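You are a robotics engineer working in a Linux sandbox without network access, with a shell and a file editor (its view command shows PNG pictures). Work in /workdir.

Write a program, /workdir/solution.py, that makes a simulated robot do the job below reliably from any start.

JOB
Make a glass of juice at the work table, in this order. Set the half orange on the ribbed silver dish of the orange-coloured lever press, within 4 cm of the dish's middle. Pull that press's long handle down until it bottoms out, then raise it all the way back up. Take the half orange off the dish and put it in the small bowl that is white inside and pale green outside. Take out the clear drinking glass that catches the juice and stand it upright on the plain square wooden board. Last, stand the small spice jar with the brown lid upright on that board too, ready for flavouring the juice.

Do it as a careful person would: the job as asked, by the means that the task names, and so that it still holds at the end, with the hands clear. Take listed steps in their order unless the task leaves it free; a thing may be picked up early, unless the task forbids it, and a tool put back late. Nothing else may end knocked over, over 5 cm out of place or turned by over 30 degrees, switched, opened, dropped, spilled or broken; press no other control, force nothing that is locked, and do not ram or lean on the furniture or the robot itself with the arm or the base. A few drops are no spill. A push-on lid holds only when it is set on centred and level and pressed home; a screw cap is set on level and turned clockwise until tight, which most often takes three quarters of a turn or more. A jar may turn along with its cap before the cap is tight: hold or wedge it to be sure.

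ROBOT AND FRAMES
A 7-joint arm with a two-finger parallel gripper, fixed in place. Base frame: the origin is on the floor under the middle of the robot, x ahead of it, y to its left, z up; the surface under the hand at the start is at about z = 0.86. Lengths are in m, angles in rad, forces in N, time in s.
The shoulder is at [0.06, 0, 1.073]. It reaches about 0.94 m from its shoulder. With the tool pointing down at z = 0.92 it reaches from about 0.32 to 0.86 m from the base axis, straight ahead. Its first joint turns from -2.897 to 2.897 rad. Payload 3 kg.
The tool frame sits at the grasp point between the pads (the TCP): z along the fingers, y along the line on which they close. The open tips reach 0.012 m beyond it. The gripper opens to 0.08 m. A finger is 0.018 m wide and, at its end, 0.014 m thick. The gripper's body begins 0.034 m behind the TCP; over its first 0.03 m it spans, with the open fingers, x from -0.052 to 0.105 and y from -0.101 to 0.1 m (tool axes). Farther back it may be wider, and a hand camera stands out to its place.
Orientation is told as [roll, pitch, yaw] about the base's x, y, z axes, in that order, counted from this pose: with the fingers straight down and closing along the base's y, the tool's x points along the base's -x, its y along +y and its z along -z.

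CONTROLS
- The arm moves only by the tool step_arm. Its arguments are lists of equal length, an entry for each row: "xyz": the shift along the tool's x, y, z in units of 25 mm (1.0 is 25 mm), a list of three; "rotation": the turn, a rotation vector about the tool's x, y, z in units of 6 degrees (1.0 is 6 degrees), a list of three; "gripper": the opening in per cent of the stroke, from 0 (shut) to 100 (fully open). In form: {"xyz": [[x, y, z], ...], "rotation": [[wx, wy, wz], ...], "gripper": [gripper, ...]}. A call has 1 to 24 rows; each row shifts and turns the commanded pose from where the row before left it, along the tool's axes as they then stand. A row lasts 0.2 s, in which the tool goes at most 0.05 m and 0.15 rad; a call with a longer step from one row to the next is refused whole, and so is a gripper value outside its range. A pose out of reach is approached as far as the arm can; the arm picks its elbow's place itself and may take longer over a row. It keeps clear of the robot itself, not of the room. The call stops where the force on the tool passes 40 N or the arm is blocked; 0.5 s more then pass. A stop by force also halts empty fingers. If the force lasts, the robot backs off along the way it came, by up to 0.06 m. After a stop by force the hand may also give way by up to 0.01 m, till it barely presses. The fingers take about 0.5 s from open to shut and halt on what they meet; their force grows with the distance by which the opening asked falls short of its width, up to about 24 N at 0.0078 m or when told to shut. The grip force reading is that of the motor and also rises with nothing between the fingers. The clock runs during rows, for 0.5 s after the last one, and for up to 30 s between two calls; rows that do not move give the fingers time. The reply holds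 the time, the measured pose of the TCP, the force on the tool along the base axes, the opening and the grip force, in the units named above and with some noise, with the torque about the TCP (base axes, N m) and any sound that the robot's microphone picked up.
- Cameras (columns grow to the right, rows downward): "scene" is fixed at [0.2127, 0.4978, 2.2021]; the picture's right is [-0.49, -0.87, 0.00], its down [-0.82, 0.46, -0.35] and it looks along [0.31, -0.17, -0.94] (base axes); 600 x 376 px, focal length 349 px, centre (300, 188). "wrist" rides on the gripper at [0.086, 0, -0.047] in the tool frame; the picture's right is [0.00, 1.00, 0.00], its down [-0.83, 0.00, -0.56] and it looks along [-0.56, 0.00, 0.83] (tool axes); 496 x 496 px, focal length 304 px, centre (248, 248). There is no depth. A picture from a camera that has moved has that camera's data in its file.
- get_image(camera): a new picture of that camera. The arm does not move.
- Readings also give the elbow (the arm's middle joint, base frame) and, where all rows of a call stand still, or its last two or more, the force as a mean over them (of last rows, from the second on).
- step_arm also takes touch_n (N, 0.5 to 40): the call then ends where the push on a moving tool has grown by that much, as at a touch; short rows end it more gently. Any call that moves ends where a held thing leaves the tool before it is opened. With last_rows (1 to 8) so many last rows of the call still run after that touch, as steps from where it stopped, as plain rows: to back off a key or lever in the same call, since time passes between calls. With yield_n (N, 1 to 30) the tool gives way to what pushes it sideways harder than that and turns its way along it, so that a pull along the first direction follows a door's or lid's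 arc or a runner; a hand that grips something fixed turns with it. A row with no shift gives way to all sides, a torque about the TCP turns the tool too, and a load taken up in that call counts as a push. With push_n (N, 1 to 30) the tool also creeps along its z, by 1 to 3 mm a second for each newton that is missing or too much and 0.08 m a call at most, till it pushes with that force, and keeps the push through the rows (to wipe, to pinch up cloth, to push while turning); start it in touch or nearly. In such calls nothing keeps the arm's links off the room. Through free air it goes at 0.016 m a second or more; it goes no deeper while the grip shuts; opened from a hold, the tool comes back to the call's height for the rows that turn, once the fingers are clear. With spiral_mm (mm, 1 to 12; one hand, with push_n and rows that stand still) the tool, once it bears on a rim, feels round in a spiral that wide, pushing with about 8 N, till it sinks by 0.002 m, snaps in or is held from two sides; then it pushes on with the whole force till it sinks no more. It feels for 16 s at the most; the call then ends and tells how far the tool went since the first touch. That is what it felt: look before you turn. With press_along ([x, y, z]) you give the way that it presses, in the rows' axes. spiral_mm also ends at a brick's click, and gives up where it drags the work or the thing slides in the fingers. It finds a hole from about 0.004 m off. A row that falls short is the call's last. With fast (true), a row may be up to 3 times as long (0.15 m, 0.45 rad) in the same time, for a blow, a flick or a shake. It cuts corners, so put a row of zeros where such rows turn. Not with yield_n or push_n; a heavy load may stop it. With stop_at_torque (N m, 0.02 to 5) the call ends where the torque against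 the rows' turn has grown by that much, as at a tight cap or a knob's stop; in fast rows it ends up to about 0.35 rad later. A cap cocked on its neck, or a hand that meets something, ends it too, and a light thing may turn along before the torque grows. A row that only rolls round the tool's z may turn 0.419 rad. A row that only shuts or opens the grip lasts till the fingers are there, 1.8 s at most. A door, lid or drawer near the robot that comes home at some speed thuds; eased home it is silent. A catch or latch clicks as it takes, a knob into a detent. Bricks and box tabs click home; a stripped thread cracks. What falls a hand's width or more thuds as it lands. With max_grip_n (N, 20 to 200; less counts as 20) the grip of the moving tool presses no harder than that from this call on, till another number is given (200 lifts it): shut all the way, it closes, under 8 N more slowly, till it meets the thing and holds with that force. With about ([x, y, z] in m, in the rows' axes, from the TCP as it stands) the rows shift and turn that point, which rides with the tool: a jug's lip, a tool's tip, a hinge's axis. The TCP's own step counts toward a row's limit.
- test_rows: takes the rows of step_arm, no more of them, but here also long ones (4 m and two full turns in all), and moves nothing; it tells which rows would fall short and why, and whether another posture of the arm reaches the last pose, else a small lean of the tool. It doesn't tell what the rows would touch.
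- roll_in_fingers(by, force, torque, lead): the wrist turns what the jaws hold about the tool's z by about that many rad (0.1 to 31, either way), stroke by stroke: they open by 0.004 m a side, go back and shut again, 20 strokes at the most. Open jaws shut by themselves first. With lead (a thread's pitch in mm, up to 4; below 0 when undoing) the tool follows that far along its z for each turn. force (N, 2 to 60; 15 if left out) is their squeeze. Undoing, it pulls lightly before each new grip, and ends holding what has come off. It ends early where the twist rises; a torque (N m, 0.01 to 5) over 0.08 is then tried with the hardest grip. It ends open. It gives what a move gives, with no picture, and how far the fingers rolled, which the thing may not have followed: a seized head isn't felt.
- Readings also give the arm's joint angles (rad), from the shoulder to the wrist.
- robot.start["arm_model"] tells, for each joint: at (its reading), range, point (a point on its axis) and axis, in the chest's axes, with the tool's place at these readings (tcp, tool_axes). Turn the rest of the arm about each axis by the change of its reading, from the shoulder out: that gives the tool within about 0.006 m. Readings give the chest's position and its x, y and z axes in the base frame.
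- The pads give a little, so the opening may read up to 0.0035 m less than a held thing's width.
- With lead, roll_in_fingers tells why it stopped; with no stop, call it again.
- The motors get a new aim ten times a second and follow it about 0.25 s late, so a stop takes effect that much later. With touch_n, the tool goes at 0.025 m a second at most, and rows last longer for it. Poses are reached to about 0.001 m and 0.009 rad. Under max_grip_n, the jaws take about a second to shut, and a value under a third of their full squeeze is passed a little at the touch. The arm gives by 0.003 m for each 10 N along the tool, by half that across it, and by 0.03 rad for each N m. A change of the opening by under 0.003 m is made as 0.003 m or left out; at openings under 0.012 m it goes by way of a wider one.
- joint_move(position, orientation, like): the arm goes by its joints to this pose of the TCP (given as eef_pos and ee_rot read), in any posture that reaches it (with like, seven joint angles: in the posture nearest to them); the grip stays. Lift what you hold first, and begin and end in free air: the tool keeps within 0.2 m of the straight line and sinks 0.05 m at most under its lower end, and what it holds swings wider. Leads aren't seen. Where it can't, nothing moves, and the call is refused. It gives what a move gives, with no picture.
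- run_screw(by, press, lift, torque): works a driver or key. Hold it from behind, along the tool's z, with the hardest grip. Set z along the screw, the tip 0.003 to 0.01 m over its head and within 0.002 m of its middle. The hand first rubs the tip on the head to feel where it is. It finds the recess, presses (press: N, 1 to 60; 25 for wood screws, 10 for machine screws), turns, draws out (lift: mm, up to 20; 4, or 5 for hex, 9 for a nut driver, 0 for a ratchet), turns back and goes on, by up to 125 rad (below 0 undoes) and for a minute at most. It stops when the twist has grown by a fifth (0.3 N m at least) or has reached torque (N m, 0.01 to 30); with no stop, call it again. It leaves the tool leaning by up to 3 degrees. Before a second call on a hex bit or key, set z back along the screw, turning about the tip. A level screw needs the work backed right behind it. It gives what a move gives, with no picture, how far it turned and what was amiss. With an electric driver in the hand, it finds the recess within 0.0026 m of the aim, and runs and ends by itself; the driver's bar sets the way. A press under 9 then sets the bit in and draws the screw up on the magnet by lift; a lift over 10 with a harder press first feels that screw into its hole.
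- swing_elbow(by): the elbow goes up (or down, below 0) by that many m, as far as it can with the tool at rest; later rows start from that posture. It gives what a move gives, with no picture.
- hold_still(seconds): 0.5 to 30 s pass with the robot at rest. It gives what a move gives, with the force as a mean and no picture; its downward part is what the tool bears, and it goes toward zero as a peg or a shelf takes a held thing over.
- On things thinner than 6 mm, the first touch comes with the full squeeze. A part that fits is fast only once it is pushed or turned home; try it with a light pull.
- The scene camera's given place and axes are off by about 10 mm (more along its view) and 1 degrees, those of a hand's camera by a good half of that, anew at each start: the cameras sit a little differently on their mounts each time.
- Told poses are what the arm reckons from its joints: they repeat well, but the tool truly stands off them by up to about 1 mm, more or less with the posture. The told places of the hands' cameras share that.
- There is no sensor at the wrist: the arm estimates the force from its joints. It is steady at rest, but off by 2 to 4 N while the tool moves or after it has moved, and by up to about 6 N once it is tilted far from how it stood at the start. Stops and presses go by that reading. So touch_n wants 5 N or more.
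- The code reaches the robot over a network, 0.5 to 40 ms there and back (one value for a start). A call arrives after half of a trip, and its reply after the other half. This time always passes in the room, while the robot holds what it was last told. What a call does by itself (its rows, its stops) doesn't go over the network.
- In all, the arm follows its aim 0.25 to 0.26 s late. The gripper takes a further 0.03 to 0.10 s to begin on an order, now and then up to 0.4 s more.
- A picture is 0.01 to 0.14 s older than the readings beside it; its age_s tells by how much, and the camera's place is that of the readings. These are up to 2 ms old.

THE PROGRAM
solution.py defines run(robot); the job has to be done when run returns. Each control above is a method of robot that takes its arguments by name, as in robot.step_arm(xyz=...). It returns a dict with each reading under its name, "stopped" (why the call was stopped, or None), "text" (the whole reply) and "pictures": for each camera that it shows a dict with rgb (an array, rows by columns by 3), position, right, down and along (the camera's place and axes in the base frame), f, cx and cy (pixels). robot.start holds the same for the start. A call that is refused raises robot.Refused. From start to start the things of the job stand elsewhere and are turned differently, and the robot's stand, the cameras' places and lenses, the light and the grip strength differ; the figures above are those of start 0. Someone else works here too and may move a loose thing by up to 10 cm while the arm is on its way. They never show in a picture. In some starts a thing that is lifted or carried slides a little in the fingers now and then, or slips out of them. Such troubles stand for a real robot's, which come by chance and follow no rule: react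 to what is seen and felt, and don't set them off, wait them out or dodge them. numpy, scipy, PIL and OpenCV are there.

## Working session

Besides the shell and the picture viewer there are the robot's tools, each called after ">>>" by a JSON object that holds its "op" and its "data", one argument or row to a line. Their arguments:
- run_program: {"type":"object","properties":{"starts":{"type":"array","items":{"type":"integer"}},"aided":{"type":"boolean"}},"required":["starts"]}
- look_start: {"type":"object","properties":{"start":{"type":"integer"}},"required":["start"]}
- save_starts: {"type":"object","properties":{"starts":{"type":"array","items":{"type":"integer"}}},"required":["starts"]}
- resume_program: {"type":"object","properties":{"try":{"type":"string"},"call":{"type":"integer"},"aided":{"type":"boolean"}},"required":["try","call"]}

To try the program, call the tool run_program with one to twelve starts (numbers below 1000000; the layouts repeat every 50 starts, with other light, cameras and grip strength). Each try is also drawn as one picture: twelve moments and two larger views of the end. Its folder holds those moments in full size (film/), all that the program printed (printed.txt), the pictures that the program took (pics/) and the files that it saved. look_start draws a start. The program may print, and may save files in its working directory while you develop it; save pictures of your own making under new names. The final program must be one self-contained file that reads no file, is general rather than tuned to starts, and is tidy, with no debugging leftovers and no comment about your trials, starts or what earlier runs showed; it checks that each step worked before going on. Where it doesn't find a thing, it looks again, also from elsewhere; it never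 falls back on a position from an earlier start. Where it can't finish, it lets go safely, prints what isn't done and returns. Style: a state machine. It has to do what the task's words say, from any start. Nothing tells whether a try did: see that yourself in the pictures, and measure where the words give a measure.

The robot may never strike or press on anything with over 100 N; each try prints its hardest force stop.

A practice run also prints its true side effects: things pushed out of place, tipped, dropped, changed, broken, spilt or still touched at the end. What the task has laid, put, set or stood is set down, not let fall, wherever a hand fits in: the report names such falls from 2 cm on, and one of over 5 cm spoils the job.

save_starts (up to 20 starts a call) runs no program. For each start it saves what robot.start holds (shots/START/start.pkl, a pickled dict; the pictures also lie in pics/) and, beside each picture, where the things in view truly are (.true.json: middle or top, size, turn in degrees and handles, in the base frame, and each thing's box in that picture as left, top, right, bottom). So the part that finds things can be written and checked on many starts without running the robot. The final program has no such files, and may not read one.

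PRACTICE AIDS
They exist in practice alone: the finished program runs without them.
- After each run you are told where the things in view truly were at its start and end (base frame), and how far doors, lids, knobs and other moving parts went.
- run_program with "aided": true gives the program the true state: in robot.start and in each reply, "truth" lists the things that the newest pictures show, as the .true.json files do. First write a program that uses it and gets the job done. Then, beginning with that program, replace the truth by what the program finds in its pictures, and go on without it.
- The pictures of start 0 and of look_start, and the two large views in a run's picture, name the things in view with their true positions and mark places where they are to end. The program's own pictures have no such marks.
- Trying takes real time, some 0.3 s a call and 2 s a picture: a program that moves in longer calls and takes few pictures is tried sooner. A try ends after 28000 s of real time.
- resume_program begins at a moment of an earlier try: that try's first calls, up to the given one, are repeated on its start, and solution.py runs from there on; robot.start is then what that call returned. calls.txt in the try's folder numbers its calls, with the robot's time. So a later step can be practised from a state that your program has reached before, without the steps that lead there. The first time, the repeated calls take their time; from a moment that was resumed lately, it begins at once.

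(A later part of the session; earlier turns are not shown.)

>>> {"op": "run_program", "data": {
  "starts": [202,203,205,207,208,210,211,212,213,215,216,217],
  "aided": false
}}

```text
start 202: the program ran to its end; ended at 448 s after 275 calls; force stops 0; side effects: none; picture: runs/055_start202/film.png
truly, at the start (base frame, m): orange half middle [0.3, 0.206, 0.878], turned -1.0 degrees; citrus press dish top [0.605, 0.28, 1.029], turned -90.0 degrees; citrus press lever middle [0.726, 0.28, 1.212], turned to -0.0 degrees (shut 0.0, open 106.0); muesli bowl middle [0.801, 0.091, 0.89], turned -22.0 degrees; juice glass middle [0.605, 0.28, 0.924], turned 90.0 degrees; fruit board top [0.372, 0.567, 0.871], turned 24.0 degrees; spice jar middle [0.597, 0.138, 0.903], turned 118.0 degrees
truly, at the end (base frame, m): orange half middle [0.804, 0.092, 0.9], turned -18.0 degrees; citrus press dish top [0.606, 0.282, 1.029], turned -91.0 degrees; citrus press lever middle [0.727, 0.28, 1.212], turned to -0.0 degrees (shut 0.0, open 106.0); muesli bowl middle [0.801, 0.092, 0.89], turned -22.0 degrees; juice glass middle [0.399, 0.603, 0.92], turned 165.0 degrees; fruit board top [0.372, 0.567, 0.871], turned 24.0 degrees; spice jar middle [0.329, 0.543, 0.915], turned 105.0 degrees; lid middle [0.329, 0.543, 0.954], turned 105.0 degrees; fruit board middle [0.372, 0.567, 0.866], turned 24.0 degrees; walnut middle [0.578, 0.496, 0.881], turned 90.0 degrees; walnut middle [0.584, 0.544, 0.88], turned 91.0 degrees; walnut middle [0.578, 0.584, 0.88], turned 90.0 degrees; walnut middle [0.614, 0.494, 0.877], turned 98.0 degrees; nut tray middle [0.6, 0.54, 0.87], turned 90.0 degrees; walnut middle [0.623, 0.54, 0.881], turned 90.0 degrees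; citrus press middle [0.551, 0.283, 0.976], turned -91.0 degrees
truly, parts that move: citrus press lever turns from 0 (shut) to 106 (open) degrees: -0 at the start, -0 to 96.4 on the way, -0 at the end; oat flaker crank turns from 0 (shut) to 360 (open) degrees: 0 at the start, 0 to 0 on the way, 0 at the end; churn crank turns from 0 (shut) to 360 (open) degrees: -0 at the start, -0 to -0 on the way, -0 at the end; nutcracker lever turns from 0 (shut) to 106 (open) degrees: -0 at the start, -0 to -0 on the way, -0 at the end; churn paddle turns from 0 (shut) to 360 (open) degrees: -0 at the start, -0 to -0 on the way, -0 at the end
take_orange: the orange is not where it was
take_orange: the orange has left the fingers
fill_bowl: the orange has left the fingers
take_orange: the orange is not where it was
take_jar: the jar has left the fingers
take_jar: the jar has left the fingers

start 203: the program ran to its end; ended at 313 s after 178 calls; force stops 0; side effects: none; picture: runs/055_start203/film.png
truly, at the start (base frame, m): orange half middle [0.488, 0.192, 0.878], turned -93.0 degrees; citrus press dish top [0.655, 0.33, 1.029], turned -90.0 degrees; citrus press lever middle [0.776, 0.33, 1.212], turned to -0.0 degrees (shut 0.0, open 106.0); muesli bowl middle [0.852, 0.214, 0.89], turned -18.0 degrees; juice glass middle [0.655, 0.33, 0.924], turned 90.0 degrees; fruit board top [0.43, 0.632, 0.871], turned -178.0 degrees; spice jar middle [0.427, -0.17, 0.903], turned -141.0 degrees
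truly, at the end (base frame, m): orange half middle [0.855, 0.217, 0.9], turned -44.0 degrees; citrus press dish top [0.655, 0.331, 1.029], turned -90.0 degrees; citrus press lever middle [0.777, 0.33, 1.212], turned to -0.0 degrees (shut 0.0, open 106.0); muesli bowl middle [0.852, 0.214, 0.89], turned -18.0 degrees; juice glass middle [0.453, 0.671, 0.92], turned 151.0 degrees; fruit board top [0.43, 0.632, 0.871], turned -177.0 degrees; spice jar middle [0.429, 0.586, 0.915], turned -69.0 degrees; lid middle [0.429, 0.586, 0.954], turned -69.0 degrees; fruit board middle [0.43, 0.632, 0.866], turned -177.0 degrees; citrus press middle [0.6, 0.331, 0.976], turned -90.0 degrees; walnut middle [0.628, 0.546, 0.881], turned 90.0 degrees
truly, parts that move: citrus press lever turns from 0 (shut) to 106 (open) degrees: -0 at the start, -0 to 96.8 on the way, -0 at the end; oat flaker crank turns from 0 (shut) to 360 (open) degrees: 0 at the start, 0 to 0 on the way, 0 at the end; churn crank turns from 0 (shut) to 360 (open) degrees: -0 at the start, -0 to -0 on the way, -0 at the end; nutcracker lever turns from 0 (shut) to 106 (open) degrees: -0 at the start, -0 to -0 on the way, -0 at the end; churn paddle turns from 0 (shut) to 360 (open) degrees: -0 at the start, -0 to -0 on the way, -0 at the end
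take_glass: the glass has left the fingers

start 205: the program ran to its end; ended at 286 s after 158 calls; force stops 0; side effects: orange half was let fall 2 cm into its place; picture: runs/055_start205/film.png
truly, at the start (base frame, m): orange half middle [0.312, 0.196, 0.878], turned -95.0 degrees; citrus press dish top [0.605, 0.28, 1.029], turned -90.0 degrees; citrus press lever middle [0.726, 0.28, 1.212], turned to -0.0 degrees (shut 0.0, open 106.0); muesli bowl middle [0.758, 0.05, 0.89], turned -89.0 degrees; juice glass middle [0.605, 0.28, 0.924], turned 90.0 degrees; fruit board top [0.354, 0.601, 0.871], turned 178.0 degrees; spice jar middle [0.542, -0.129, 0.903], turned -23.0 degrees
truly, at the end (base frame, m): orange half middle [0.76, 0.05, 0.9], turned -84.0 degrees; citrus press dish top [0.606, 0.282, 1.029], turned -91.0 degrees; citrus press lever middle [0.727, 0.28, 1.212], turned to -0.0 degrees (shut 0.0, open 106.0); muesli bowl middle [0.758, 0.051, 0.89], turned -90.0 degrees; juice glass middle [0.371, 0.646, 0.92], turned 164.0 degrees; fruit board top [0.354, 0.601, 0.871], turned 178.0 degrees; spice jar middle [0.328, 0.561, 0.915], turned 82.0 degrees; lid middle [0.328, 0.561, 0.954], turned 82.0 degrees; fruit board middle [0.354, 0.601, 0.866], turned 178.0 degrees; walnut middle [0.578, 0.584, 0.88], turned 90.0 degrees; walnut middle [0.583, 0.545, 0.88], turned 91.0 degrees; walnut middle [0.578, 0.496, 0.881], turned 90.0 degrees; walnut middle [0.623, 0.54, 0.881], turned 90.0 degrees; nut tray middle [0.6, 0.54, 0.87], turned 90.0 degrees; walnut middle [0.614, 0.494, 0.877], turned 98.0 degrees; walnut middle [0.631, 0.578, 0.878], turned 80.0 degrees
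truly, parts that move: citrus press lever turns from 0 (shut) to 106 (open) degrees: -0 at the start, -0 to 96.4 on the way, -0 at the end; oat flaker crank turns from 0 (shut) to 360 (open) degrees: 0 at the start, 0 to 0 on the way, 0 at the end; churn crank turns from 0 (shut) to 360 (open) degrees: -0 at the start, -0 to -0 on the way, -0 at the end; nutcracker lever turns from 0 (shut) to 106 (open) degrees: -0 at the start, -0 to -0 on the way, -0 at the end; churn paddle turns from 0 (shut) to 360 (open) degrees: -0 at the start, -0 to -0 on the way, -0 at the end

start 207: the program ran to its end; ended at 290 s after 158 calls; force stops 0; side effects: none; picture: runs/055_start207/film.png
truly, at the start (base frame, m): orange half middle [0.321, 0.231, 0.878], turned -75.0 degrees; citrus press dish top [0.605, 0.28, 1.029], turned -90.0 degrees; citrus press lever middle [0.726, 0.28, 1.212], turned to -0.0 degrees (shut 0.0, open 106.0); muesli bowl middle [0.58, 0.002, 0.89], turned 40.0 degrees; juice glass middle [0.605, 0.28, 0.924], turned 90.0 degrees; fruit board top [0.364, 0.676, 0.871], turned -119.0 degrees; spice jar middle [0.349, -0.153, 0.903], turned -122.0 degrees
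truly, at the end (base frame, m): orange half middle [0.579, 0.003, 0.9], turned -67.0 degrees; citrus press dish top [0.607, 0.283, 1.029], turned -92.0 degrees; citrus press lever middle [0.728, 0.28, 1.212], turned to -0.0 degrees (shut 0.0, open 106.0); muesli bowl middle [0.58, 0.003, 0.89], turned 40.0 degrees; juice glass middle [0.376, 0.713, 0.92], turned 166.0 degrees; fruit board top [0.364, 0.676, 0.871], turned -119.0 degrees; spice jar middle [0.333, 0.626, 0.915], turned 2.0 degrees; lid middle [0.333, 0.626, 0.954], turned 2.0 degrees; fruit board middle [0.364, 0.676, 0.866], turned -119.0 degrees
truly, parts that move: citrus press lever turns from 0 (shut) to 106 (open) degrees: -0 at the start, -0 to 96.4 on the way, -0 at the end; oat flaker crank turns from 0 (shut) to 360 (open) degrees: 0 at the start, 0 to 0 on the way, 0 at the end; churn crank turns from 0 (shut) to 360 (open) degrees: -0 at the start, -0 to -0 on the way, -0 at the end; churn paddle turns from 0 (shut) to 360 (open) degrees: -0 at the start, -0 to -0 on the way, -0 at the end; nutcracker lever turns from 0 (shut) to 106 (open) degrees: -0 at the start, -0 to -0 on the way, -0 at the end

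start 208: the program ran to its end; ended at 274 s after 156 calls; force stops 0; side effects: none; picture: runs/055_start208/film.png
truly, at the start (base frame, m): orange half middle [0.295, 0.185, 0.878], turned 97.0 degrees; citrus press dish top [0.605, 0.28, 1.029], turned -90.0 degrees; citrus press lever middle [0.726, 0.28, 1.212], turned to -0.0 degrees (shut 0.0, open 106.0); muesli bowl middle [0.552, 0.073, 0.89], turned 99.0 degrees; juice glass middle [0.605, 0.28, 0.924], turned 90.0 degrees; fruit board top [0.376, 0.555, 0.871], turned -128.0 degrees; spice jar middle [0.389, 0.024, 0.903], turned 39.0 degrees
truly, at the end (base frame, m): orange half middle [0.551, 0.073, 0.9], turned 148.0 degrees; citrus press dish top [0.605, 0.28, 1.029], turned -90.0 degrees; citrus press lever middle [0.726, 0.28, 1.212], turned to -0.0 degrees (shut 0.0, open 106.0); muesli bowl middle [0.552, 0.073, 0.89], turned 99.0 degrees; juice glass middle [0.389, 0.59, 0.92], turned 101.0 degrees; fruit board top [0.376, 0.555, 0.871], turned -128.0 degrees; spice jar middle [0.34, 0.508, 0.915], turned 66.0 degrees; lid middle [0.34, 0.508, 0.954], turned 66.0 degrees; fruit board middle [0.376, 0.555, 0.866], turned -128.0 degrees; walnut middle [0.578, 0.496, 0.881], turned 90.0 degrees; walnut middle [0.583, 0.545, 0.88], turned 91.0 degrees; walnut middle [0.578, 0.584, 0.88], turned 90.0 degrees; walnut middle [0.614, 0.494, 0.877], turned 98.0 degrees; walnut middle [0.623, 0.54, 0.881], turned 90.0 degrees; nut tray middle [0.6, 0.54, 0.87], turned 90.0 degrees; walnut middle [0.631, 0.578, 0.878], turned 80.0 degrees
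truly, parts that move: citrus press lever turns from 0 (shut) to 106 (open) degrees: -0 at the start, -0 to 96.5 on the way, -0 at the end; oat flaker crank turns from 0 (shut) to 360 (open) degrees: 0 at the start, 0 to 0 on the way, 0 at the end; churn crank turns from 0 (shut) to 360 (open) degrees: -0 at the start, -0 to -0 on the way, -0 at the end; nutcracker lever turns from 0 (shut) to 106 (open) degrees: -0 at the start, -0 to -0 on the way, -0 at the end; churn paddle turns from 0 (shut) to 360 (open) degrees: -0 at the start, -0 to -0 on the way, -0 at the end

start 210: the program ran to its end; ended at 276 s after 157 calls; force stops 0; side effects: none; picture: runs/055_start210/film.png
truly, at the start (base frame, m): orange half middle [0.336, 0.112, 0.878], turned 82.0 degrees; citrus press dish top [0.605, 0.28, 1.029], turned -90.0 degrees; citrus press lever middle [0.726, 0.28, 1.212], turned to -0.0 degrees (shut 0.0, open 106.0); muesli bowl middle [0.63, 0.0, 0.89], turned 150.0 degrees; juice glass middle [0.605, 0.28, 0.924], turned 90.0 degrees; fruit board top [0.376, 0.538, 0.871], turned 2.0 degrees; spice jar middle [0.53, -0.198, 0.903], turned 124.0 degrees
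truly, at the end (base frame, m): orange half middle [0.63, 0.0, 0.9], turned 156.0 degrees; citrus press dish top [0.605, 0.28, 1.029], turned -90.0 degrees; citrus press lever middle [0.727, 0.28, 1.212], turned to -0.0 degrees (shut 0.0, open 106.0); muesli bowl middle [0.63, 0.0, 0.89], turned 150.0 degrees; juice glass middle [0.408, 0.581, 0.92], turned 159.0 degrees; fruit board top [0.376, 0.538, 0.871], turned 2.0 degrees; spice jar middle [0.384, 0.494, 0.915], turned -171.0 degrees; lid middle [0.384, 0.494, 0.954], turned -171.0 degrees; walnut middle [0.578, 0.496, 0.881], turned 90.0 degrees; walnut middle [0.584, 0.544, 0.88], turned 91.0 degrees; fruit board middle [0.376, 0.538, 0.866], turned 2.0 degrees; walnut middle [0.578, 0.584, 0.88], turned 90.0 degrees; walnut middle [0.614, 0.494, 0.877], turned 98.0 degrees; walnut middle [0.623, 0.54, 0.881], turned 90.0 degrees; nut tray middle [0.6, 0.54, 0.87], turned 90.0 degrees; walnut middle [0.631, 0.578, 0.878], turned 80.0 degrees
truly, parts that move: citrus press lever turns from 0 (shut) to 106 (open) degrees: -0 at the start, -0 to 96.5 on the way, -0 at the end; oat flaker crank turns from 0 (shut) to 360 (open) degrees: 0 at the start, 0 to 0 on the way, 0 at the end; churn crank turns from 0 (shut) to 360 (open) degrees: -0 at the start, -0 to -0 on the way, -0 at the end; nutcracker lever turns from 0 (shut) to 106 (open) degrees: -0 at the start, -0 to -0 on the way, -0 at the end; churn paddle turns from 0 (shut) to 360 (open) degrees: -0 at the start, -0 to -0 on the way, -0 at the end

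start 211: the program ran to its end; ended at 285 s after 156 calls; force stops 0; side effects: orange half was let fall 2 cm into its place; picture: runs/055_start211/film.png
truly, at the start (base frame, m): orange half middle [0.295, 0.203, 0.878], turned -25.0 degrees; citrus press dish top [0.605, 0.23, 1.029], turned -90.0 degrees; citrus press lever middle [0.726, 0.23, 1.212], turned to -0.0 degrees (shut 0.0, open 106.0); muesli bowl middle [0.796, 0.039, 0.89], turned 38.0 degrees; juice glass middle [0.605, 0.23, 0.924], turned 90.0 degrees; fruit board top [0.386, 0.645, 0.871], turned 75.0 degrees; spice jar middle [0.438, -0.064, 0.903], turned 85.0 degrees
truly, at the end (base frame, m): orange half middle [0.798, 0.038, 0.9], turned -8.0 degrees; citrus press dish top [0.606, 0.231, 1.029], turned -91.0 degrees; citrus press lever middle [0.727, 0.23, 1.212], turned to -0.0 degrees (shut 0.0, open 106.0); muesli bowl middle [0.795, 0.039, 0.89], turned 38.0 degrees; juice glass middle [0.403, 0.698, 0.92], turned 164.0 degrees; fruit board top [0.386, 0.645, 0.871], turned 75.0 degrees; spice jar middle [0.383, 0.607, 0.915], turned 142.0 degrees; walnut middle [0.584, 0.494, 0.88], turned 91.0 degrees; lid middle [0.383, 0.607, 0.954], turned 142.0 degrees; walnut middle [0.578, 0.534, 0.88], turned 90.0 degrees; walnut middle [0.623, 0.49, 0.881], turned 90.0 degrees; walnut middle [0.578, 0.446, 0.881], turned 90.0 degrees; walnut middle [0.631, 0.528, 0.878], turned 80.0 degrees; walnut middle [0.614, 0.444, 0.877], turned 98.0 degrees; nut tray middle [0.6, 0.49, 0.87], turned 90.0 degrees; waffle plate middle [0.615, 0.68, 0.869], turned 90.0 degrees
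truly, parts that move: citrus press lever turns from 0 (shut) to 106 (open) degrees: -0 at the start, -0 to 96.4 on the way, -0 at the end; oat flaker crank turns from 0 (shut) to 360 (open) degrees: 0 at the start, 0 to 0 on the way, 0 at the end; churn crank turns from 0 (shut) to 360 (open) degrees: -0 at the start, -0 to -0 on the way, -0 at the end; nutcracker lever turns from 0 (shut) to 106 (open) degrees: -0 at the start, -0 to -0 on the way, -0 at the end; churn paddle turns from 0 (shut) to 360 (open) degrees: -0 at the start, -0 to -0 on the way, -0 at the end

start 212: the program ran to its end; ended at 274 s after 156 calls; force stops 0; side effects: none; picture: runs/055_start212/film.png
truly, at the start (base frame, m): orange half middle [0.347, 0.31, 0.878], turned -145.0 degrees; citrus press dish top [0.655, 0.28, 1.029], turned -90.0 degrees; citrus press lever middle [0.776, 0.28, 1.212], turned to -0.0 degrees (shut 0.0, open 106.0); muesli bowl middle [0.676, -0.012, 0.89], turned -20.0 degrees; juice glass middle [0.655, 0.28, 0.924], turned 90.0 degrees; fruit board top [0.402, 0.514, 0.871], turned -88.0 degrees; spice jar middle [0.492, -0.003, 0.903], turned 25.0 degrees
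truly, at the end (base frame, m): orange half middle [0.675, -0.012, 0.9], turned -147.0 degrees; citrus press dish top [0.656, 0.282, 1.029], turned -91.0 degrees; citrus press lever middle [0.777, 0.28, 1.212], turned to -0.0 degrees (shut 0.0, open 106.0); muesli bowl middle [0.676, -0.012, 0.89], turned -20.0 degrees; juice glass middle [0.419, 0.548, 0.92], turned 97.0 degrees; fruit board top [0.402, 0.514, 0.871], turned -88.0 degrees; spice jar middle [0.369, 0.469, 0.915], turned 52.0 degrees; lid middle [0.369, 0.469, 0.954], turned 52.0 degrees; fruit board middle [0.402, 0.514, 0.866], turned -88.0 degrees; walnut middle [0.628, 0.496, 0.881], turned 90.0 degrees; walnut middle [0.633, 0.545, 0.88], turned 91.0 degrees; walnut middle [0.628, 0.584, 0.88], turned 90.0 degrees; walnut middle [0.664, 0.494, 0.877], turned 98.0 degrees; citrus press middle [0.601, 0.283, 0.976], turned -91.0 degrees; walnut middle [0.673, 0.54, 0.881], turned 90.0 degrees; nut tray middle [0.65, 0.54, 0.87], turned 90.0 degrees
truly, parts that move: citrus press lever turns from 0 (shut) to 106 (open) degrees: -0 at the start, -0 to 96.7 on the way, -0 at the end; churn crank turns from 0 (shut) to 360 (open) degrees: -0 at the start, -0 to -0 on the way, -0 at the end; oat flaker crank turns from 0 (shut) to 360 (open) degrees: 0 at the start, 0 to 0 on the way, 0 at the end; nutcracker lever turns from 0 (shut) to 106 (open) degrees: -0 at the start, -0 to -0 on the way, -0 at the end; churn paddle turns from 0 (shut) to 360 (open) degrees: -0 at the start, -0 to -0 on the way, -0 at the end

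start 213: the program ran to its end; ended at 290 s after 159 calls; force stops 0; side effects: none; picture: runs/055_start213/film.png
truly, at the start (base frame, m): orange half middle [0.359, 0.099, 0.878], turned -36.0 degrees; citrus press dish top [0.605, 0.28, 1.029], turned -90.0 degrees; citrus press lever middle [0.726, 0.28, 1.212], turned to -0.0 degrees (shut 0.0, open 106.0); muesli bowl middle [0.795, 0.055, 0.89], turned -38.0 degrees; juice glass middle [0.605, 0.28, 0.924], turned 90.0 degrees; fruit board top [0.358, 0.708, 0.871], turned 142.0 degrees; spice jar middle [0.553, -0.074, 0.903], turned 4.0 degrees
truly, at the end (base frame, m): orange half middle [0.797, 0.055, 0.9], turned 24.0 degrees; citrus press dish top [0.607, 0.283, 1.029], turned -92.0 degrees; citrus press lever middle [0.728, 0.28, 1.212], turned to -0.0 degrees (shut 0.0, open 106.0); muesli bowl middle [0.796, 0.056, 0.89], turned -37.0 degrees; juice glass middle [0.367, 0.75, 0.92], turned 168.0 degrees; fruit board top [0.358, 0.708, 0.871], turned 142.0 degrees; spice jar middle [0.371, 0.659, 0.915], turned 78.0 degrees; lid middle [0.371, 0.659, 0.954], turned 78.0 degrees; fruit board middle [0.358, 0.708, 0.866], turned 142.0 degrees
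truly, parts that move: citrus press lever turns from 0 (shut) to 106 (open) degrees: -0 at the start, -0 to 96.4 on the way, -0 at the end; oat flaker crank turns from 0 (shut) to 360 (open) degrees: 0 at the start, 0 to 0 on the way, 0 at the end; churn crank turns from 0 (shut) to 360 (open) degrees: -0 at the start, -0 to -0 on the way, -0 at the end; nutcracker lever turns from 0 (shut) to 106 (open) degrees: -0 at the start, -0 to -0 on the way, -0 at the end; churn paddle turns from 0 (shut) to 360 (open) degrees: -0 at the start, -0 to -0 on the way, -0 at the end

start 215: the program ran to its end; ended at 294 s after 158 calls; force stops 0; side effects: none; picture: runs/055_start215/film.png
truly, at the start (base frame, m): orange half middle [0.297, 0.281, 0.878], turned -136.0 degrees; citrus press dish top [0.605, 0.28, 1.029], turned -90.0 degrees; citrus press lever middle [0.726, 0.28, 1.212], turned to -0.0 degrees (shut 0.0, open 106.0); muesli bowl middle [0.802, 0.077, 0.89], turned -164.0 degrees; juice glass middle [0.605, 0.28, 0.924], turned 90.0 degrees; fruit board top [0.39, 0.486, 0.871], turned 80.0 degrees; spice jar middle [0.591, -0.055, 0.903], turned -31.0 degrees
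truly, at the end (base frame, m): orange half middle [0.801, 0.077, 0.9], turned -75.0 degrees; citrus press dish top [0.605, 0.28, 1.029], turned -90.0 degrees; citrus press lever middle [0.726, 0.28, 1.212], turned to -0.0 degrees (shut 0.0, open 106.0); muesli bowl middle [0.802, 0.077, 0.89], turned -164.0 degrees; juice glass middle [0.411, 0.525, 0.92], turned 57.0 degrees; fruit board top [0.39, 0.486, 0.871], turned 80.0 degrees; spice jar middle [0.359, 0.446, 0.915], turned -14.0 degrees; lid middle [0.359, 0.446, 0.954], turned -14.0 degrees; fruit board middle [0.39, 0.486, 0.866], turned 80.0 degrees; citrus press middle [0.55, 0.28, 0.976], turned -90.0 degrees; walnut middle [0.578, 0.496, 0.881], turned 90.0 degrees; walnut middle [0.584, 0.544, 0.88], turned 91.0 degrees; walnut middle [0.614, 0.494, 0.877], turned 98.0 degrees; walnut middle [0.578, 0.584, 0.88], turned 90.0 degrees; walnut middle [0.623, 0.54, 0.881], turned 90.0 degrees; nut tray middle [0.6, 0.54, 0.87], turned 90.0 degrees
truly, parts that move: citrus press lever turns from 0 (shut) to 106 (open) degrees: -0 at the start, -0 to 96.4 on the way, -0 at the end; oat flaker crank turns from 0 (shut) to 360 (open) degrees: 0 at the start, 0 to 0 on the way, 0 at the end; churn crank turns from 0 (shut) to 360 (open) degrees: -0 at the start, -0 to -0 on the way, -0 at the end; nutcracker lever turns from 0 (shut) to 106 (open) degrees: -0 at the start, -0 to -0 on the way, -0 at the end; churn paddle turns from 0 (shut) to 360 (open) degrees: -0 at the start, -0 to -0 on the way, -0 at the end

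start 216: the program ran to its end; ended at 275 s after 156 calls; force stops 0; side effects: orange half was let fall 2 cm into its place; picture: runs/055_start216/film.png
truly, at the start (base frame, m): orange half middle [0.294, 0.248, 0.878], turned -112.0 degrees; citrus press dish top [0.605, 0.28, 1.029], turned -90.0 degrees; citrus press lever middle [0.726, 0.28, 1.212], turned to -0.0 degrees (shut 0.0, open 106.0); muesli bowl middle [0.694, 0.116, 0.89], turned 69.0 degrees; juice glass middle [0.605, 0.28, 0.924], turned 90.0 degrees; fruit board top [0.383, 0.591, 0.871], turned -6.0 degrees; spice jar middle [0.472, -0.007, 0.903], turned -120.0 degrees
truly, at the end (base frame, m): orange half middle [0.697, 0.119, 0.9], turned -42.0 degrees; citrus press dish top [0.606, 0.281, 1.029], turned -91.0 degrees; citrus press lever middle [0.727, 0.28, 1.212], turned to -0.0 degrees (shut 0.0, open 106.0); muesli bowl middle [0.694, 0.116, 0.89], turned 69.0 degrees; juice glass middle [0.415, 0.633, 0.92], turned 161.0 degrees; fruit board top [0.383, 0.591, 0.871], turned -6.0 degrees; spice jar middle [0.391, 0.542, 0.915], turned -75.0 degrees; lid middle [0.391, 0.542, 0.954], turned -75.0 degrees; walnut middle [0.584, 0.544, 0.88], turned 91.0 degrees; fruit board middle [0.383, 0.591, 0.866], turned -6.0 degrees; walnut middle [0.578, 0.496, 0.881], turned 90.0 degrees; walnut middle [0.578, 0.584, 0.88], turned 90.0 degrees; walnut middle [0.623, 0.54, 0.881], turned 90.0 degrees; walnut middle [0.614, 0.494, 0.877], turned 98.0 degrees; nut tray middle [0.6, 0.54, 0.87], turned 90.0 degrees; walnut middle [0.631, 0.578, 0.878], turned 80.0 degrees
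truly, parts that move: citrus press lever turns from 0 (shut) to 106 (open) degrees: -0 at the start, -0 to 96.4 on the way, -0 at the end; oat flaker crank turns from 0 (shut) to 360 (open) degrees: 0 at the start, 0 to 0 on the way, 0 at the end; churn crank turns from 0 (shut) to 360 (open) degrees: -0 at the start, -0 to -0 on the way, -0 at the end; nutcracker lever turns from 0 (shut) to 106 (open) degrees: -0 at the start, -0 to -0 on the way, -0 at the end; churn paddle turns from 0 (shut) to 360 (open) degrees: -0 at the start, -0 to -0 on the way, -0 at the end

start 217: the program ran to its end; ended at 292 s after 158 calls; force stops 0; side effects: none; picture: runs/055_start217/film.png
truly, at the start (base frame, m): orange half middle [0.462, 0.048, 0.878], turned 169.0 degrees; citrus press dish top [0.605, 0.23, 1.029], turned -90.0 degrees; citrus press lever middle [0.726, 0.23, 1.212], turned to -0.0 degrees (shut 0.0, open 106.0); muesli bowl middle [0.793, -0.043, 0.89], turned -19.0 degrees; juice glass middle [0.605, 0.23, 0.924], turned 90.0 degrees; fruit board top [0.362, 0.564, 0.871], turned 170.0 degrees; spice jar middle [0.486, -0.097, 0.903], turned 87.0 degrees
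truly, at the end (base frame, m): orange half middle [0.796, -0.046, 0.9], turned -168.0 degrees; citrus press dish top [0.605, 0.23, 1.029], turned -90.0 degrees; citrus press lever middle [0.726, 0.23, 1.212], turned to -0.0 degrees (shut 0.0, open 106.0); muesli bowl middle [0.793, -0.043, 0.89], turned -19.0 degrees; juice glass middle [0.396, 0.606, 0.92], turned 166.0 degrees; fruit board top [0.362, 0.564, 0.871], turned 170.0 degrees; spice jar middle [0.372, 0.518, 0.915], turned -157.0 degrees; lid middle [0.372, 0.518, 0.954], turned -157.0 degrees; walnut middle [0.578, 0.534, 0.88], turned 90.0 degrees; fruit board middle [0.362, 0.564, 0.866], turned 170.0 degrees; walnut middle [0.583, 0.495, 0.88], turned 91.0 degrees; walnut middle [0.578, 0.446, 0.881], turned 90.0 degrees; walnut middle [0.623, 0.49, 0.881], turned 90.0 degrees; nut tray middle [0.6, 0.49, 0.87], turned 90.0 degrees; walnut middle [0.631, 0.528, 0.878], turned 80.0 degrees; walnut middle [0.614, 0.444, 0.877], turned 98.0 degrees
truly, parts that move: citrus press lever turns from 0 (shut) to 106 (open) degrees: -0 at the start, -0 to 96.5 on the way, -0 at the end; oat flaker crank turns from 0 (shut) to 360 (open) degrees: 0 at the start, 0 to 0 on the way, 0 at the end; churn crank turns from 0 (shut) to 360 (open) degrees: -0 at the start, -0 to -0 on the way, -0 at the end; nutcracker lever turns from 0 (shut) to 106 (open) degrees: -0 at the start, -0 to -0 on the way, -0 at the end; churn paddle turns from 0 (shut) to 360 (open) degrees: -0 at the start, -0 to -0 on the way, -0 at the end
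```

View /workdir/runs/055_start202/film.png

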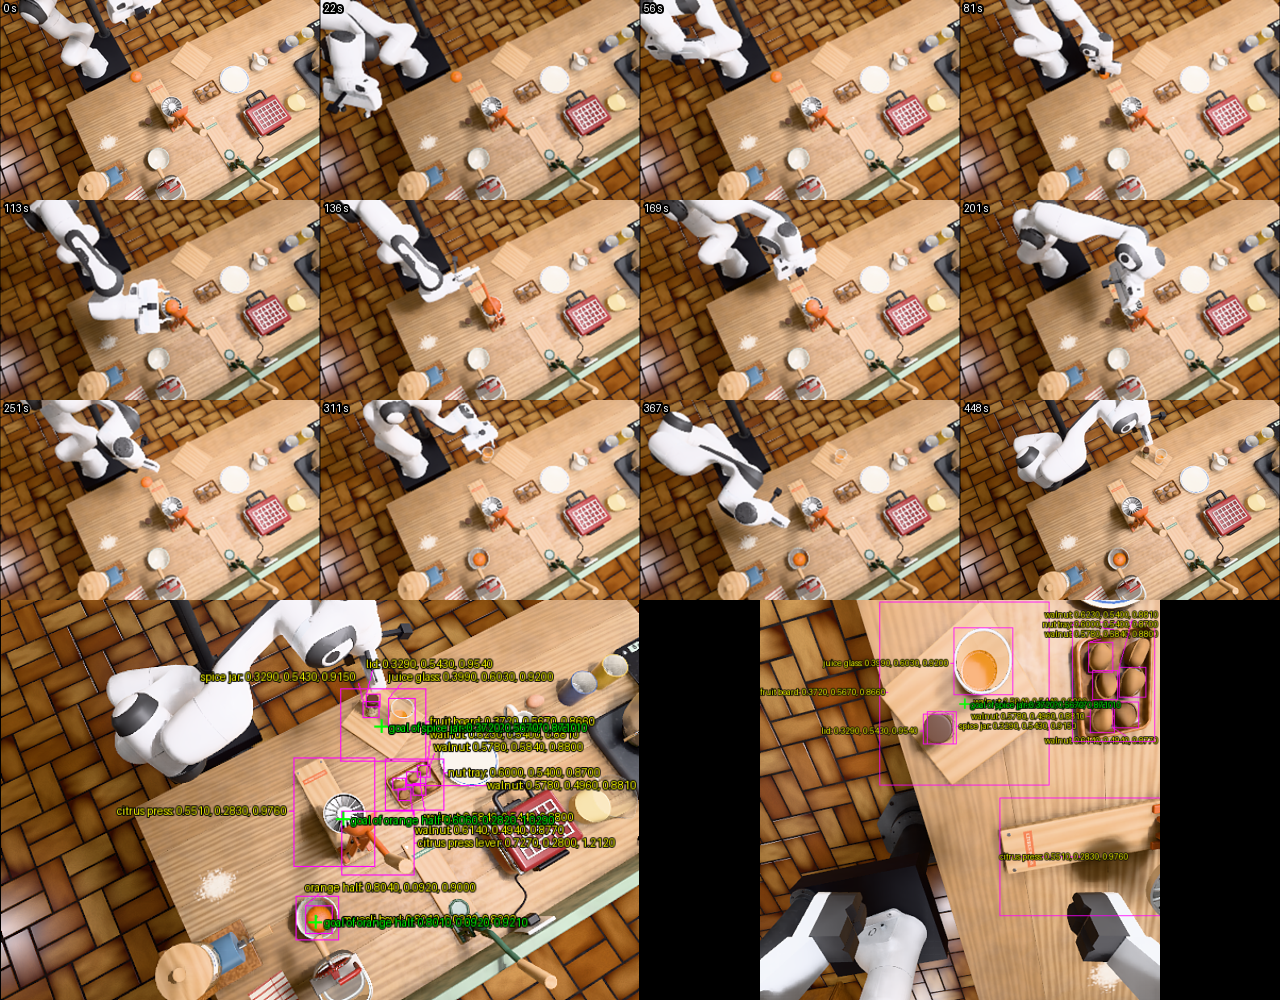

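View /workdir/runs/055_start203/film.png

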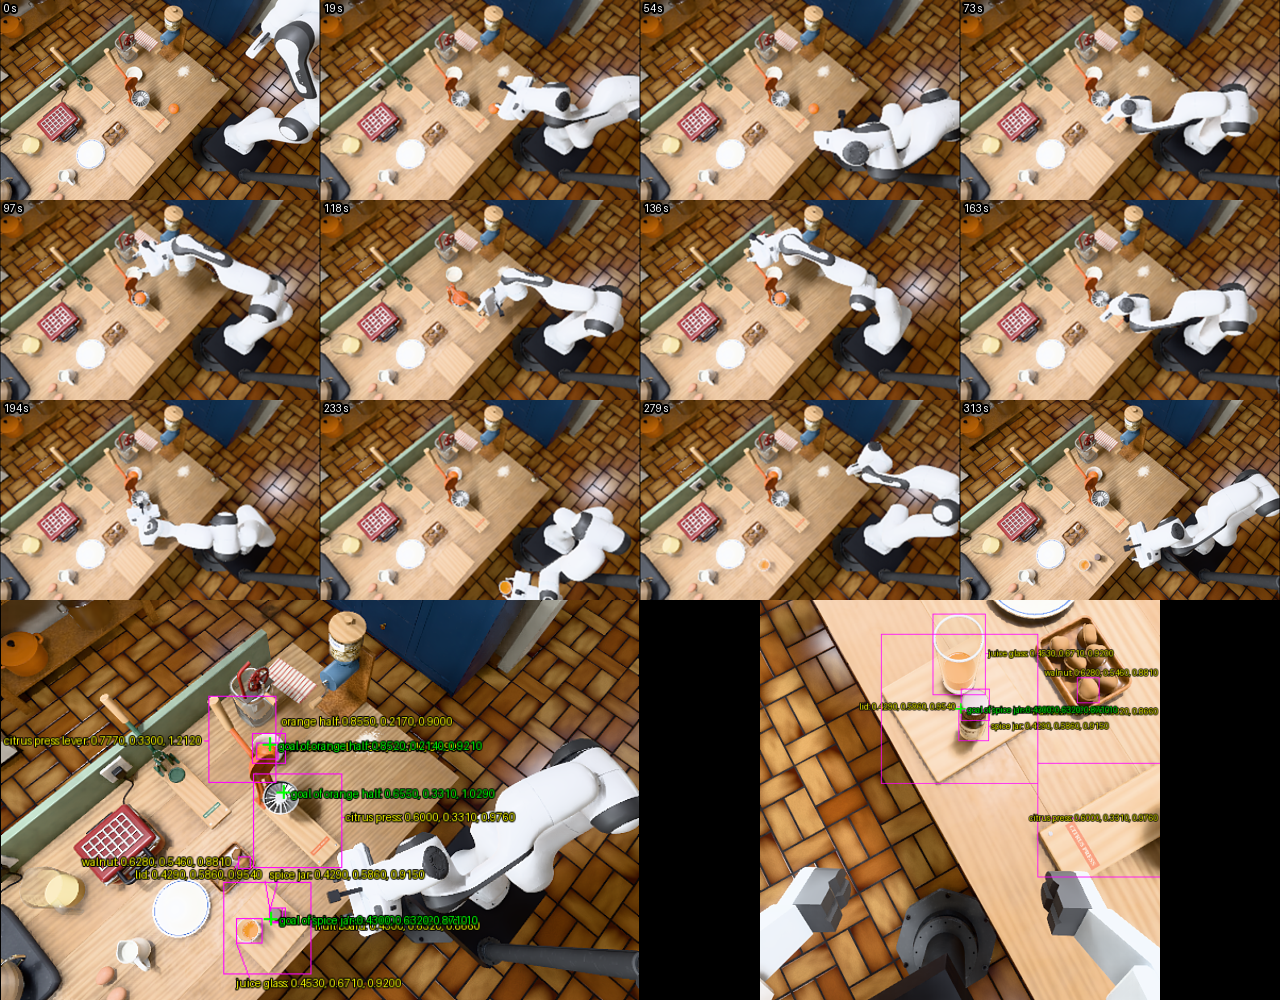

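```bash
cd /workdir && ls runs/055_start203 runs/055_start203/film && grep -n -i -E "left the tool|thud|stopped|sound" runs/055_start203/calls.txt | head -20; echo; grep -n -i -E "left the tool|thud|stopped|sound" runs/055_start202/calls.txt | head -30; head -5 runs/055_start202/calls.txt | cut -c1-250
```

```text
runs/055_start203:
calls.txt
film
film.png
pics
printed.txt
solution.py

runs/055_start203/film:
00_0s.png
01_19s.png
02_54s.png
03_73s.png
04_97s.png
05_118s.png
06_136s.png
07_163s.png
08_194s.png
09_233s.png
10_279s.png
11_313s.png

1 5.3 s step_arm
2 8.1 s step_arm
3 8.1 s get_image
4 9.3 s step_arm
5 9.3 s get_image
```

```bash
cd /workdir && cat > dev/m55.py <<'EOF'
import numpy as np, solution as s
# start: orange, bowl, glass, board(x,y,turn), jar  (true end places from the run's report)
R = {202:((.804,.092,.9),(.801,.092),(.399,.603,.92),(.372,.567,24),(.329,.543,.915)),
203:((.855,.217,.9),(.852,.214),(.453,.671,.92),(.43,.632,-177),(.429,.586,.915)),
205:((.76,.05,.9),(.758,.051),(.371,.646,.92),(.354,.601,178),(.328,.561,.915)),
207:((.579,.003,.9),(.58,.003),(.376,.713,.92),(.364,.676,-119),(.333,.626,.915)),
208:((.551,.073,.9),(.552,.073),(.389,.59,.92),(.376,.555,-128),(.34,.508,.915)),
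210:((.63,0,.9),(.63,0),(.408,.581,.92),(.376,.538,2),(.384,.494,.915)),
211:((.798,.038,.9),(.795,.039),(.403,.698,.92),(.386,.645,75),(.383,.607,.915)),
212:((.675,-.012,.9),(.676,-.012),(.419,.548,.92),(.402,.514,-88),(.369,.469,.915)),
213:((.797,.055,.9),(.796,.056),(.367,.75,.92),(.358,.708,142),(.371,.659,.915)),
215:((.801,.077,.9),(.802,.077),(.411,.525,.92),(.39,.486,80),(.359,.446,.915)),
216:((.697,.119,.9),(.694,.116),(.415,.633,.92),(.383,.591,-6),(.391,.542,.915)),
217:((.796,-.046,.9),(.793,-.043),(.396,.606,.92),(.362,.564,170),(.372,.518,.915))}
print('board', s.BOARD_EDGE)
for k,(o,b,g,bd,j) in R.items():
    a=np.radians(bd[2]); M=np.array([[np.cos(a),np.sin(a)],[-np.sin(a),np.cos(a)]])
    f=lambda p: np.abs(M@(np.array(p[:2])-bd[:2])).max()
    print(k,'peel off bowl middle %.0f mm'%(1e3*np.hypot(o[0]-b[0],o[1]-b[1])),'glass %.0f jar %.0f mm from the board middle (square norm)'%(1e3*f(g),1e3*f(j)),'apart %.0f'%(1e3*np.hypot(g[0]-j[0],g[1]-j[1])))
EOF
PYTHONPATH=. python dev/m55.py; cat src/p1_geometry.py src/p2_arm.py
```

```text
"""Makes a glass of juice with the lever press and sets glass and spice jar on the board."""
from collections import Counter
from copy import copy
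from dataclasses import dataclass, replace
from itertools import product

import cv2
import numpy as np
from scipy.ndimage import distance_transform_edt, map_coordinates
from scipy.optimize import least_squares
from scipy.spatial import KDTree
from scipy.spatial.transform import Rotation

# ---------------------------------------------------------------------------------------------
# Sizes (m) and frames
# ---------------------------------------------------------------------------------------------
DEG = np.pi / 180
UP = np.array([0.0, 0.0, 1.0])
TABLE = 0.86
ARM_AXIS = np.array([0.06, 0.0, 0.0])
FINGERS_DOWN = np.diag([-1.0, 1.0, -1.0])
STROKE = 0.08
CAMERA_IN_TOOL = np.array([0.086, 0.0, -0.047])
FINGER_MARKS = np.array([[0.009, -0.05, 0.01], [0.009, 0.05, 0.01]])  # on the open tips

ORANGE_RADIUS = 0.037
BOWL_RADIUS, BOWL_HEIGHT, BOWL_SEAT = 0.058, 0.061, TABLE + 0.021
JAR_RADIUS, JAR_HEIGHT = 0.022, 0.087
LID_RADIUS, LID_MIDDLE = 0.019, 0.081
GLASS_RADIUS, GLASS_HEIGHT = 0.034, 0.095
BOARD_HALF, BOARD_TOP = 0.0975, TABLE + 0.012
DISH_RADIUS, DISH_TOP = 0.055, TABLE + 0.169
PLINTH_TOP = TABLE + 0.016
HINGE = np.array([0.08, 0.0, 0.219])  # of the lever, from the press's foot under the dish


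def unit(v):
    v = np.asarray(v, float)
    return v / np.linalg.norm(v, axis=-1, keepdims=True)


def at_height(point, z):
    return np.array([point[0], point[1], z])


def gap(a, b):
    """Horizontal distance between two points."""
    return float(np.hypot(a[0] - b[0], a[1] - b[1]))


def compass(heading):
    """Horizontal unit vector(s) for a heading."""
    heading = np.asarray(heading, float)
    return np.stack([np.cos(heading), np.sin(heading), np.zeros_like(heading)], -1)


def bearing(point):
    """Heading of a point as seen from the arm's first joint."""
    return float(np.arctan2(point[1] - ARM_AXIS[1], point[0] - ARM_AXIS[0]))


def wrapped(angle, middle=0.0):
    return (angle - middle + np.pi) % (2 * np.pi) - np.pi + middle


@dataclass
class Pose:
    """A tool pose. With no roll the fingers close horizontally; at a pitch of 90 degrees they
    point straight down, and the hand camera trails behind the heading."""
    point: np.ndarray
    heading: float
    pitch: float
    roll: float = 0.0

    @staticmethod
    def stacked_axes(poses):
        angles = [(p.heading, p.pitch - np.pi / 2, -p.roll) for p in poses]
        return Rotation.from_euler("ZYX", angles).as_matrix() @ FINGERS_DOWN

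    @property
    def axes(self):
        return self.stacked_axes([self])[0]

    @classmethod
    def from_axes(cls, point, axes):
        heading, pitch, roll = Rotation.from_matrix(axes @ FINGERS_DOWN).as_euler("ZYX")
        return cls(np.array(point, float), heading, pitch + np.pi / 2, -roll)

    @classmethod
    def for_camera(cls, place, heading, pitch):
        """The pose that brings the hand camera to the given place."""
        pose = cls(np.array(place, float), heading, pitch)
        return pose.shifted(-pose.axes @ CAMERA_IN_TOOL)

    def shifted(self, by):
        return Pose(self.point + by, self.heading, self.pitch, self.roll)

    def at(self, z):
        return self.shifted((z - self.point[2]) * UP)

    def backed(self, distance):
        """Drawn back along the fingers."""
        return self.shifted(-distance * self.axes[:, 2])


@dataclass
class Frame:
    """A tool pose given by its axes."""
    point: np.ndarray
    axes: np.ndarray

    def shifted(self, by):
        return Frame(self.point + by, self.axes)

    def backed(self, distance):
        return self.shifted(-distance * self.axes[:, 2])


def unwound(pose):
    """The pose's heading, counted within the range through which the wrist can turn."""
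    return wrapped(pose.heading, bearing(pose.point) + 45 * DEG)


def between(a, b, count):
    """Poses along the straight way from a to b, without a."""
    first, last = (np.r_[p.point, unwound(p), p.pitch, p.roll] for p in (a, b))
    return [Pose(v[:3], *v[3:]) for v in np.linspace(first, last, count + 1)[1:]]


def route(poses, count=6):
    """Poses along the straight ways through the given poses, without the first."""
    return [p for a, b in zip(poses, poses[1:]) for p in between(a, b, count)]


@dataclass
class Place:
    """Where a thing stands: the middle of its foot, and how it is turned. A fallen half orange
    lies cut face up; a fallen jar has its lid over the point and its foot toward the heading."""
    point: np.ndarray
    heading: float = 0.0
    fallen: bool = False

    def kind(self, name):
        return f"fallen {name}" if self.fallen else name

    def local(self, ahead, left, z):
        """A point given by its offset from the thing, in the thing's own directions."""
        offset = ahead * compass(self.heading) + left * compass(self.heading + np.pi / 2)
        return at_height(self.point + offset, z)

    def holds(self, points):
        """Where the points of a thing that stands here are."""
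        return self.point + Rotation.from_rotvec(self.heading * UP).apply(points)

    def covers(self, corners, points, margin=0.0):
        """Whether points lie over a rectangle of a thing that stands here."""
        offsets = Rotation.from_rotvec(-self.heading * UP).apply(points - self.point)[..., :2]
        return np.all((corners[0, :2] + margin < offsets) & (offsets < corners[-1, :2] - margin), -1)


# ---------------------------------------------------------------------------------------------
# The arm: its shape, its reach and its motions
# ---------------------------------------------------------------------------------------------
NO_LOAD = np.zeros((0, 4))


class Trouble(Exception):
    """A step did not go as it should."""


class Blocked(Trouble):
    """The arm was stopped on its way."""


def hand_spheres(opening):
    """Spheres (x, y, z, radius) in the tool frame that cover the hand and the last link."""
    spheres = []
    for side in (-1, 1):
        spheres += [(0, side * (opening / 2 + 0.006), 0.003, 0.009),
                    (0, side * (opening / 2 + 0.012), -0.022, 0.013)]
    spheres += [(0, y, -0.054, 0.021) for y in np.linspace(-0.084, 0.084, 8)]
    spheres += [(0, y, -0.080, 0.030) for y in np.linspace(-0.072, 0.072, 5)]
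    spheres += [(-0.036, 0, -0.060, 0.021), (0.090, 0, -0.064, 0.020), (0.055, 0, -0.080, 0.012),
                (0, 0, -0.130, 0.047), (0, -0.065, -0.125, 0.027), (0, 0, -0.170, 0.047),
                (0, 0, -0.210, 0.053), (0, 0, -0.240, 0.050)]
    return np.array(spheres)


class ArmModel:
    """Kinematics for many postures at once, used to compare ways before taking one."""
    # Spheres on the forearm: along it from the wrist, along the wrist's axis, radius.
    FOREARM = np.array([(0, 0, 0.056), (0, 0.075, 0.056), (-0.10, 0.08, 0.04),
                        (-0.20, 0.02, 0.06), (-0.28, 0, 0.06)])

    def __init__(self, start):
        model, chest = start["arm_model"], np.array(start["chest position"])
        self.at = np.array(model["at"])
        self.low, self.high = np.array(model["range"]).T
        self.points, self.axes = np.array(model["point"]) + chest, unit(model["axis"])
        self.tcp = np.array(model["tcp"]) + chest
        self.tool = Rotation.from_matrix(np.array(model["tool_axes"]).T).as_matrix()

    def forward(self, joints):
        """Tool point, tool axes, and a point and the axis of each joint."""
        turn = np.broadcast_to(np.eye(3), (len(joints), 3, 3))
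        shift = np.zeros((len(joints), 3))
        points, axes = [], []
        for point, axis, angle in zip(self.points, self.axes, (joints - self.at).T):
            points.append(turn @ point + shift)
            axes.append(turn @ axis)
            turn = turn @ Rotation.from_rotvec(angle[:, None] * axis).as_matrix()
            shift = points[-1] - turn @ point
        return turn @ self.tcp + shift, turn @ self.tool, np.stack(points, 1), np.stack(axes, 1)

    def approach(self, joints, point, axes, rounds=6):
        """The postures nearest to the given ones for these tool poses, and what they miss by."""
        for _ in range(rounds):
            tcp, tool, pivots, hinges = self.forward(joints)
            twist = Rotation.from_matrix(axes @ tool.transpose(0, 2, 1)).as_rotvec()
            error = np.concatenate([point - tcp, 0.3 * twist], 1)
            effect = np.concatenate([np.cross(hinges, tcp[:, None] - pivots), 0.3 * hinges], 2)
            miss = np.linalg.norm(error, axis=1)
            normal = effect.transpose(0, 2, 1) @ effect
            normal += (1e-4 + 0.02 * miss)[:, None, None] * np.eye(6)
            step = (effect @ np.linalg.solve(normal, error[..., None]))[..., 0]
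            joints = np.clip(joints + step, self.low, self.high)
        return joints, miss

    def spheres(self, joints, hand):
        """Centres and radii of the hand's spheres and of those that cover the forearm."""
        tcp, tool, pivots, hinges = self.forward(joints)
        centres = tcp[:, None] + hand[:, :3] @ tool.transpose(0, 2, 1)
        forearm = pivots[:, 4, None] + self.FOREARM[:, :2] @ hinges[:, 4:6]
        return np.concatenate([centres, forearm], 1), np.r_[hand[:, 3], self.FOREARM[:, 2]]

    def slack(self, joints):
        """How far the postures are from a joint's limit or the stretched arm (rad)."""
        to_limit = np.minimum(joints - self.low, self.high - joints).min(1)
        return np.minimum(to_limit, joints[:, 3] - 0.55)


class Arm:
    """Moves the real arm and keeps its latest readings."""

    def __init__(self, robot):
        self.robot = robot
        self.model = ArmModel(robot.start)
        self.opening = STROKE
        self.load = NO_LOAD
        self.read(robot.start)
        self.pose = Pose.from_axes(self.point, self.axes)

    def read(self, reply):
        self.point = np.array(reply["eef_pos"])
        self.axes = Rotation.from_euler("xyz", reply["ee_rot"]).as_matrix() @ FINGERS_DOWN
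        self.joints = np.array(reply["joint angles"])
        self.force = np.array(reply["wrist_force"])
        self.width, self.grip_force = reply["width"], reply["finger_force"]
        self.short = "out of reach" in reply["text"]
        self.stopped = "a pose is out of reach" if self.short else reply["stopped"]

    def rows(self, frames, stride=None):
        """Rows of (shift, turn), in the controls' units, from the present pose through frames.
        The stride, the way made in one row, is a number or a function of the frame; without it
        there is one row to a frame."""
        point, axes, rows = self.point, self.axes, []
        for frame in frames:
            length = stride(frame) if callable(stride) else stride
            shift = frame.point - point
            turn = Rotation.from_matrix(axes.T @ frame.axes).as_rotvec()
            count = 1 if length is None else int(0.95 + max(
                np.linalg.norm(shift) / length, np.linalg.norm(turn) / np.clip(5 * length, 0.02, 0.13)))
            for _ in range(count):
                rows.append(np.r_[axes.T @ shift / 0.025, turn / (6 * DEG)] / count)
                point, axes = point + shift / count, axes @ Rotation.from_rotvec(turn / count).as_matrix()
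        return rows

    def arguments(self, rows):
        rows = np.array(rows)
        return dict(xyz=rows[:, :3].tolist(), rotation=rows[:, 3:].tolist(),
                    gripper=[100 * self.opening / STROKE] * len(rows))

    def reaches(self, frames):
        """Whether the arm could go through the frames, as its own controller reckons."""
        return "fall short" not in self.robot.test_rows(**self.arguments(self.rows(frames)))["text"]

    def step(self, rows, **options):
        """Runs rows until they end or the arm is stopped."""
        for first in range(0, len(rows), 24):
            self.read(self.robot.step_arm(**self.arguments(rows[first:first + 24]), **options))
            if self.stopped:
                break

    def follow(self, frames, stride=0.04, **options):
        """Moves through the frames and comes to rest; tells why it was stopped, if it was."""
        self.step(self.rows(frames, stride) + [np.zeros(6)], **options)
        self.pose = self.nearest_pose(frames) if self.stopped else frames[-1]
        return self.stopped

    def nearest(self, frames):
        """The index of the frame that the arm is nearest to."""
        return int(np.argmin([np.linalg.norm(frame.point - self.point)
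                              + 0.1 * np.linalg.norm(frame.axes - self.axes) for frame in frames]))

    def nearest_pose(self, frames):
        """Where the arm stands after a stop on its way through the frames."""
        way = [self.pose] + frames
        if not all(isinstance(frame, Pose) for frame in way):
            return Frame(self.point, self.axes)
        way = way[:1] + route(way, 20)
        pose = way[self.nearest(way)]
        return pose.shifted(self.point - pose.point)

    def holds_something(self):
        return self.width > max(self.opening + 0.0007, 0.03) and self.grip_force > 2

    def travel(self, poses, **options):
        """Goes straight from pose to pose, turning the wrist the way that it can turn."""
        way = []
        for a, b in zip([self.pose] + poses, poses):
            if isinstance(a, Pose) and isinstance(b, Pose):
                turn = max(abs(unwound(b) - unwound(a)), abs(b.pitch - a.pitch))
                way += between(a, b, int(turn / (14 * DEG)) + 1)
            else:
                way.append(b)
        return self.follow(way, **options)

    def set_opening(self, opening, **options):
        self.opening = min(opening, STROKE)
        self.step([np.zeros(6)] * 2, **options)

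    def rest(self, seconds):
        self.read(self.robot.hold_still(seconds=seconds))

    def raise_elbow(self):
        """Swings the elbow up as far as it goes."""
        self.read(self.robot.swing_elbow(by=0.3))
        self.short, self.stopped = False, NoneTraceback (most recent call last):
  File "/workdir/dev/m55.py", line 1, in <module>
    import numpy as np, solution as s
  File "/workdir/solution.py", line 7, in <module>
    import cv2
ModuleNotFoundError: No module named 'cv2'
```

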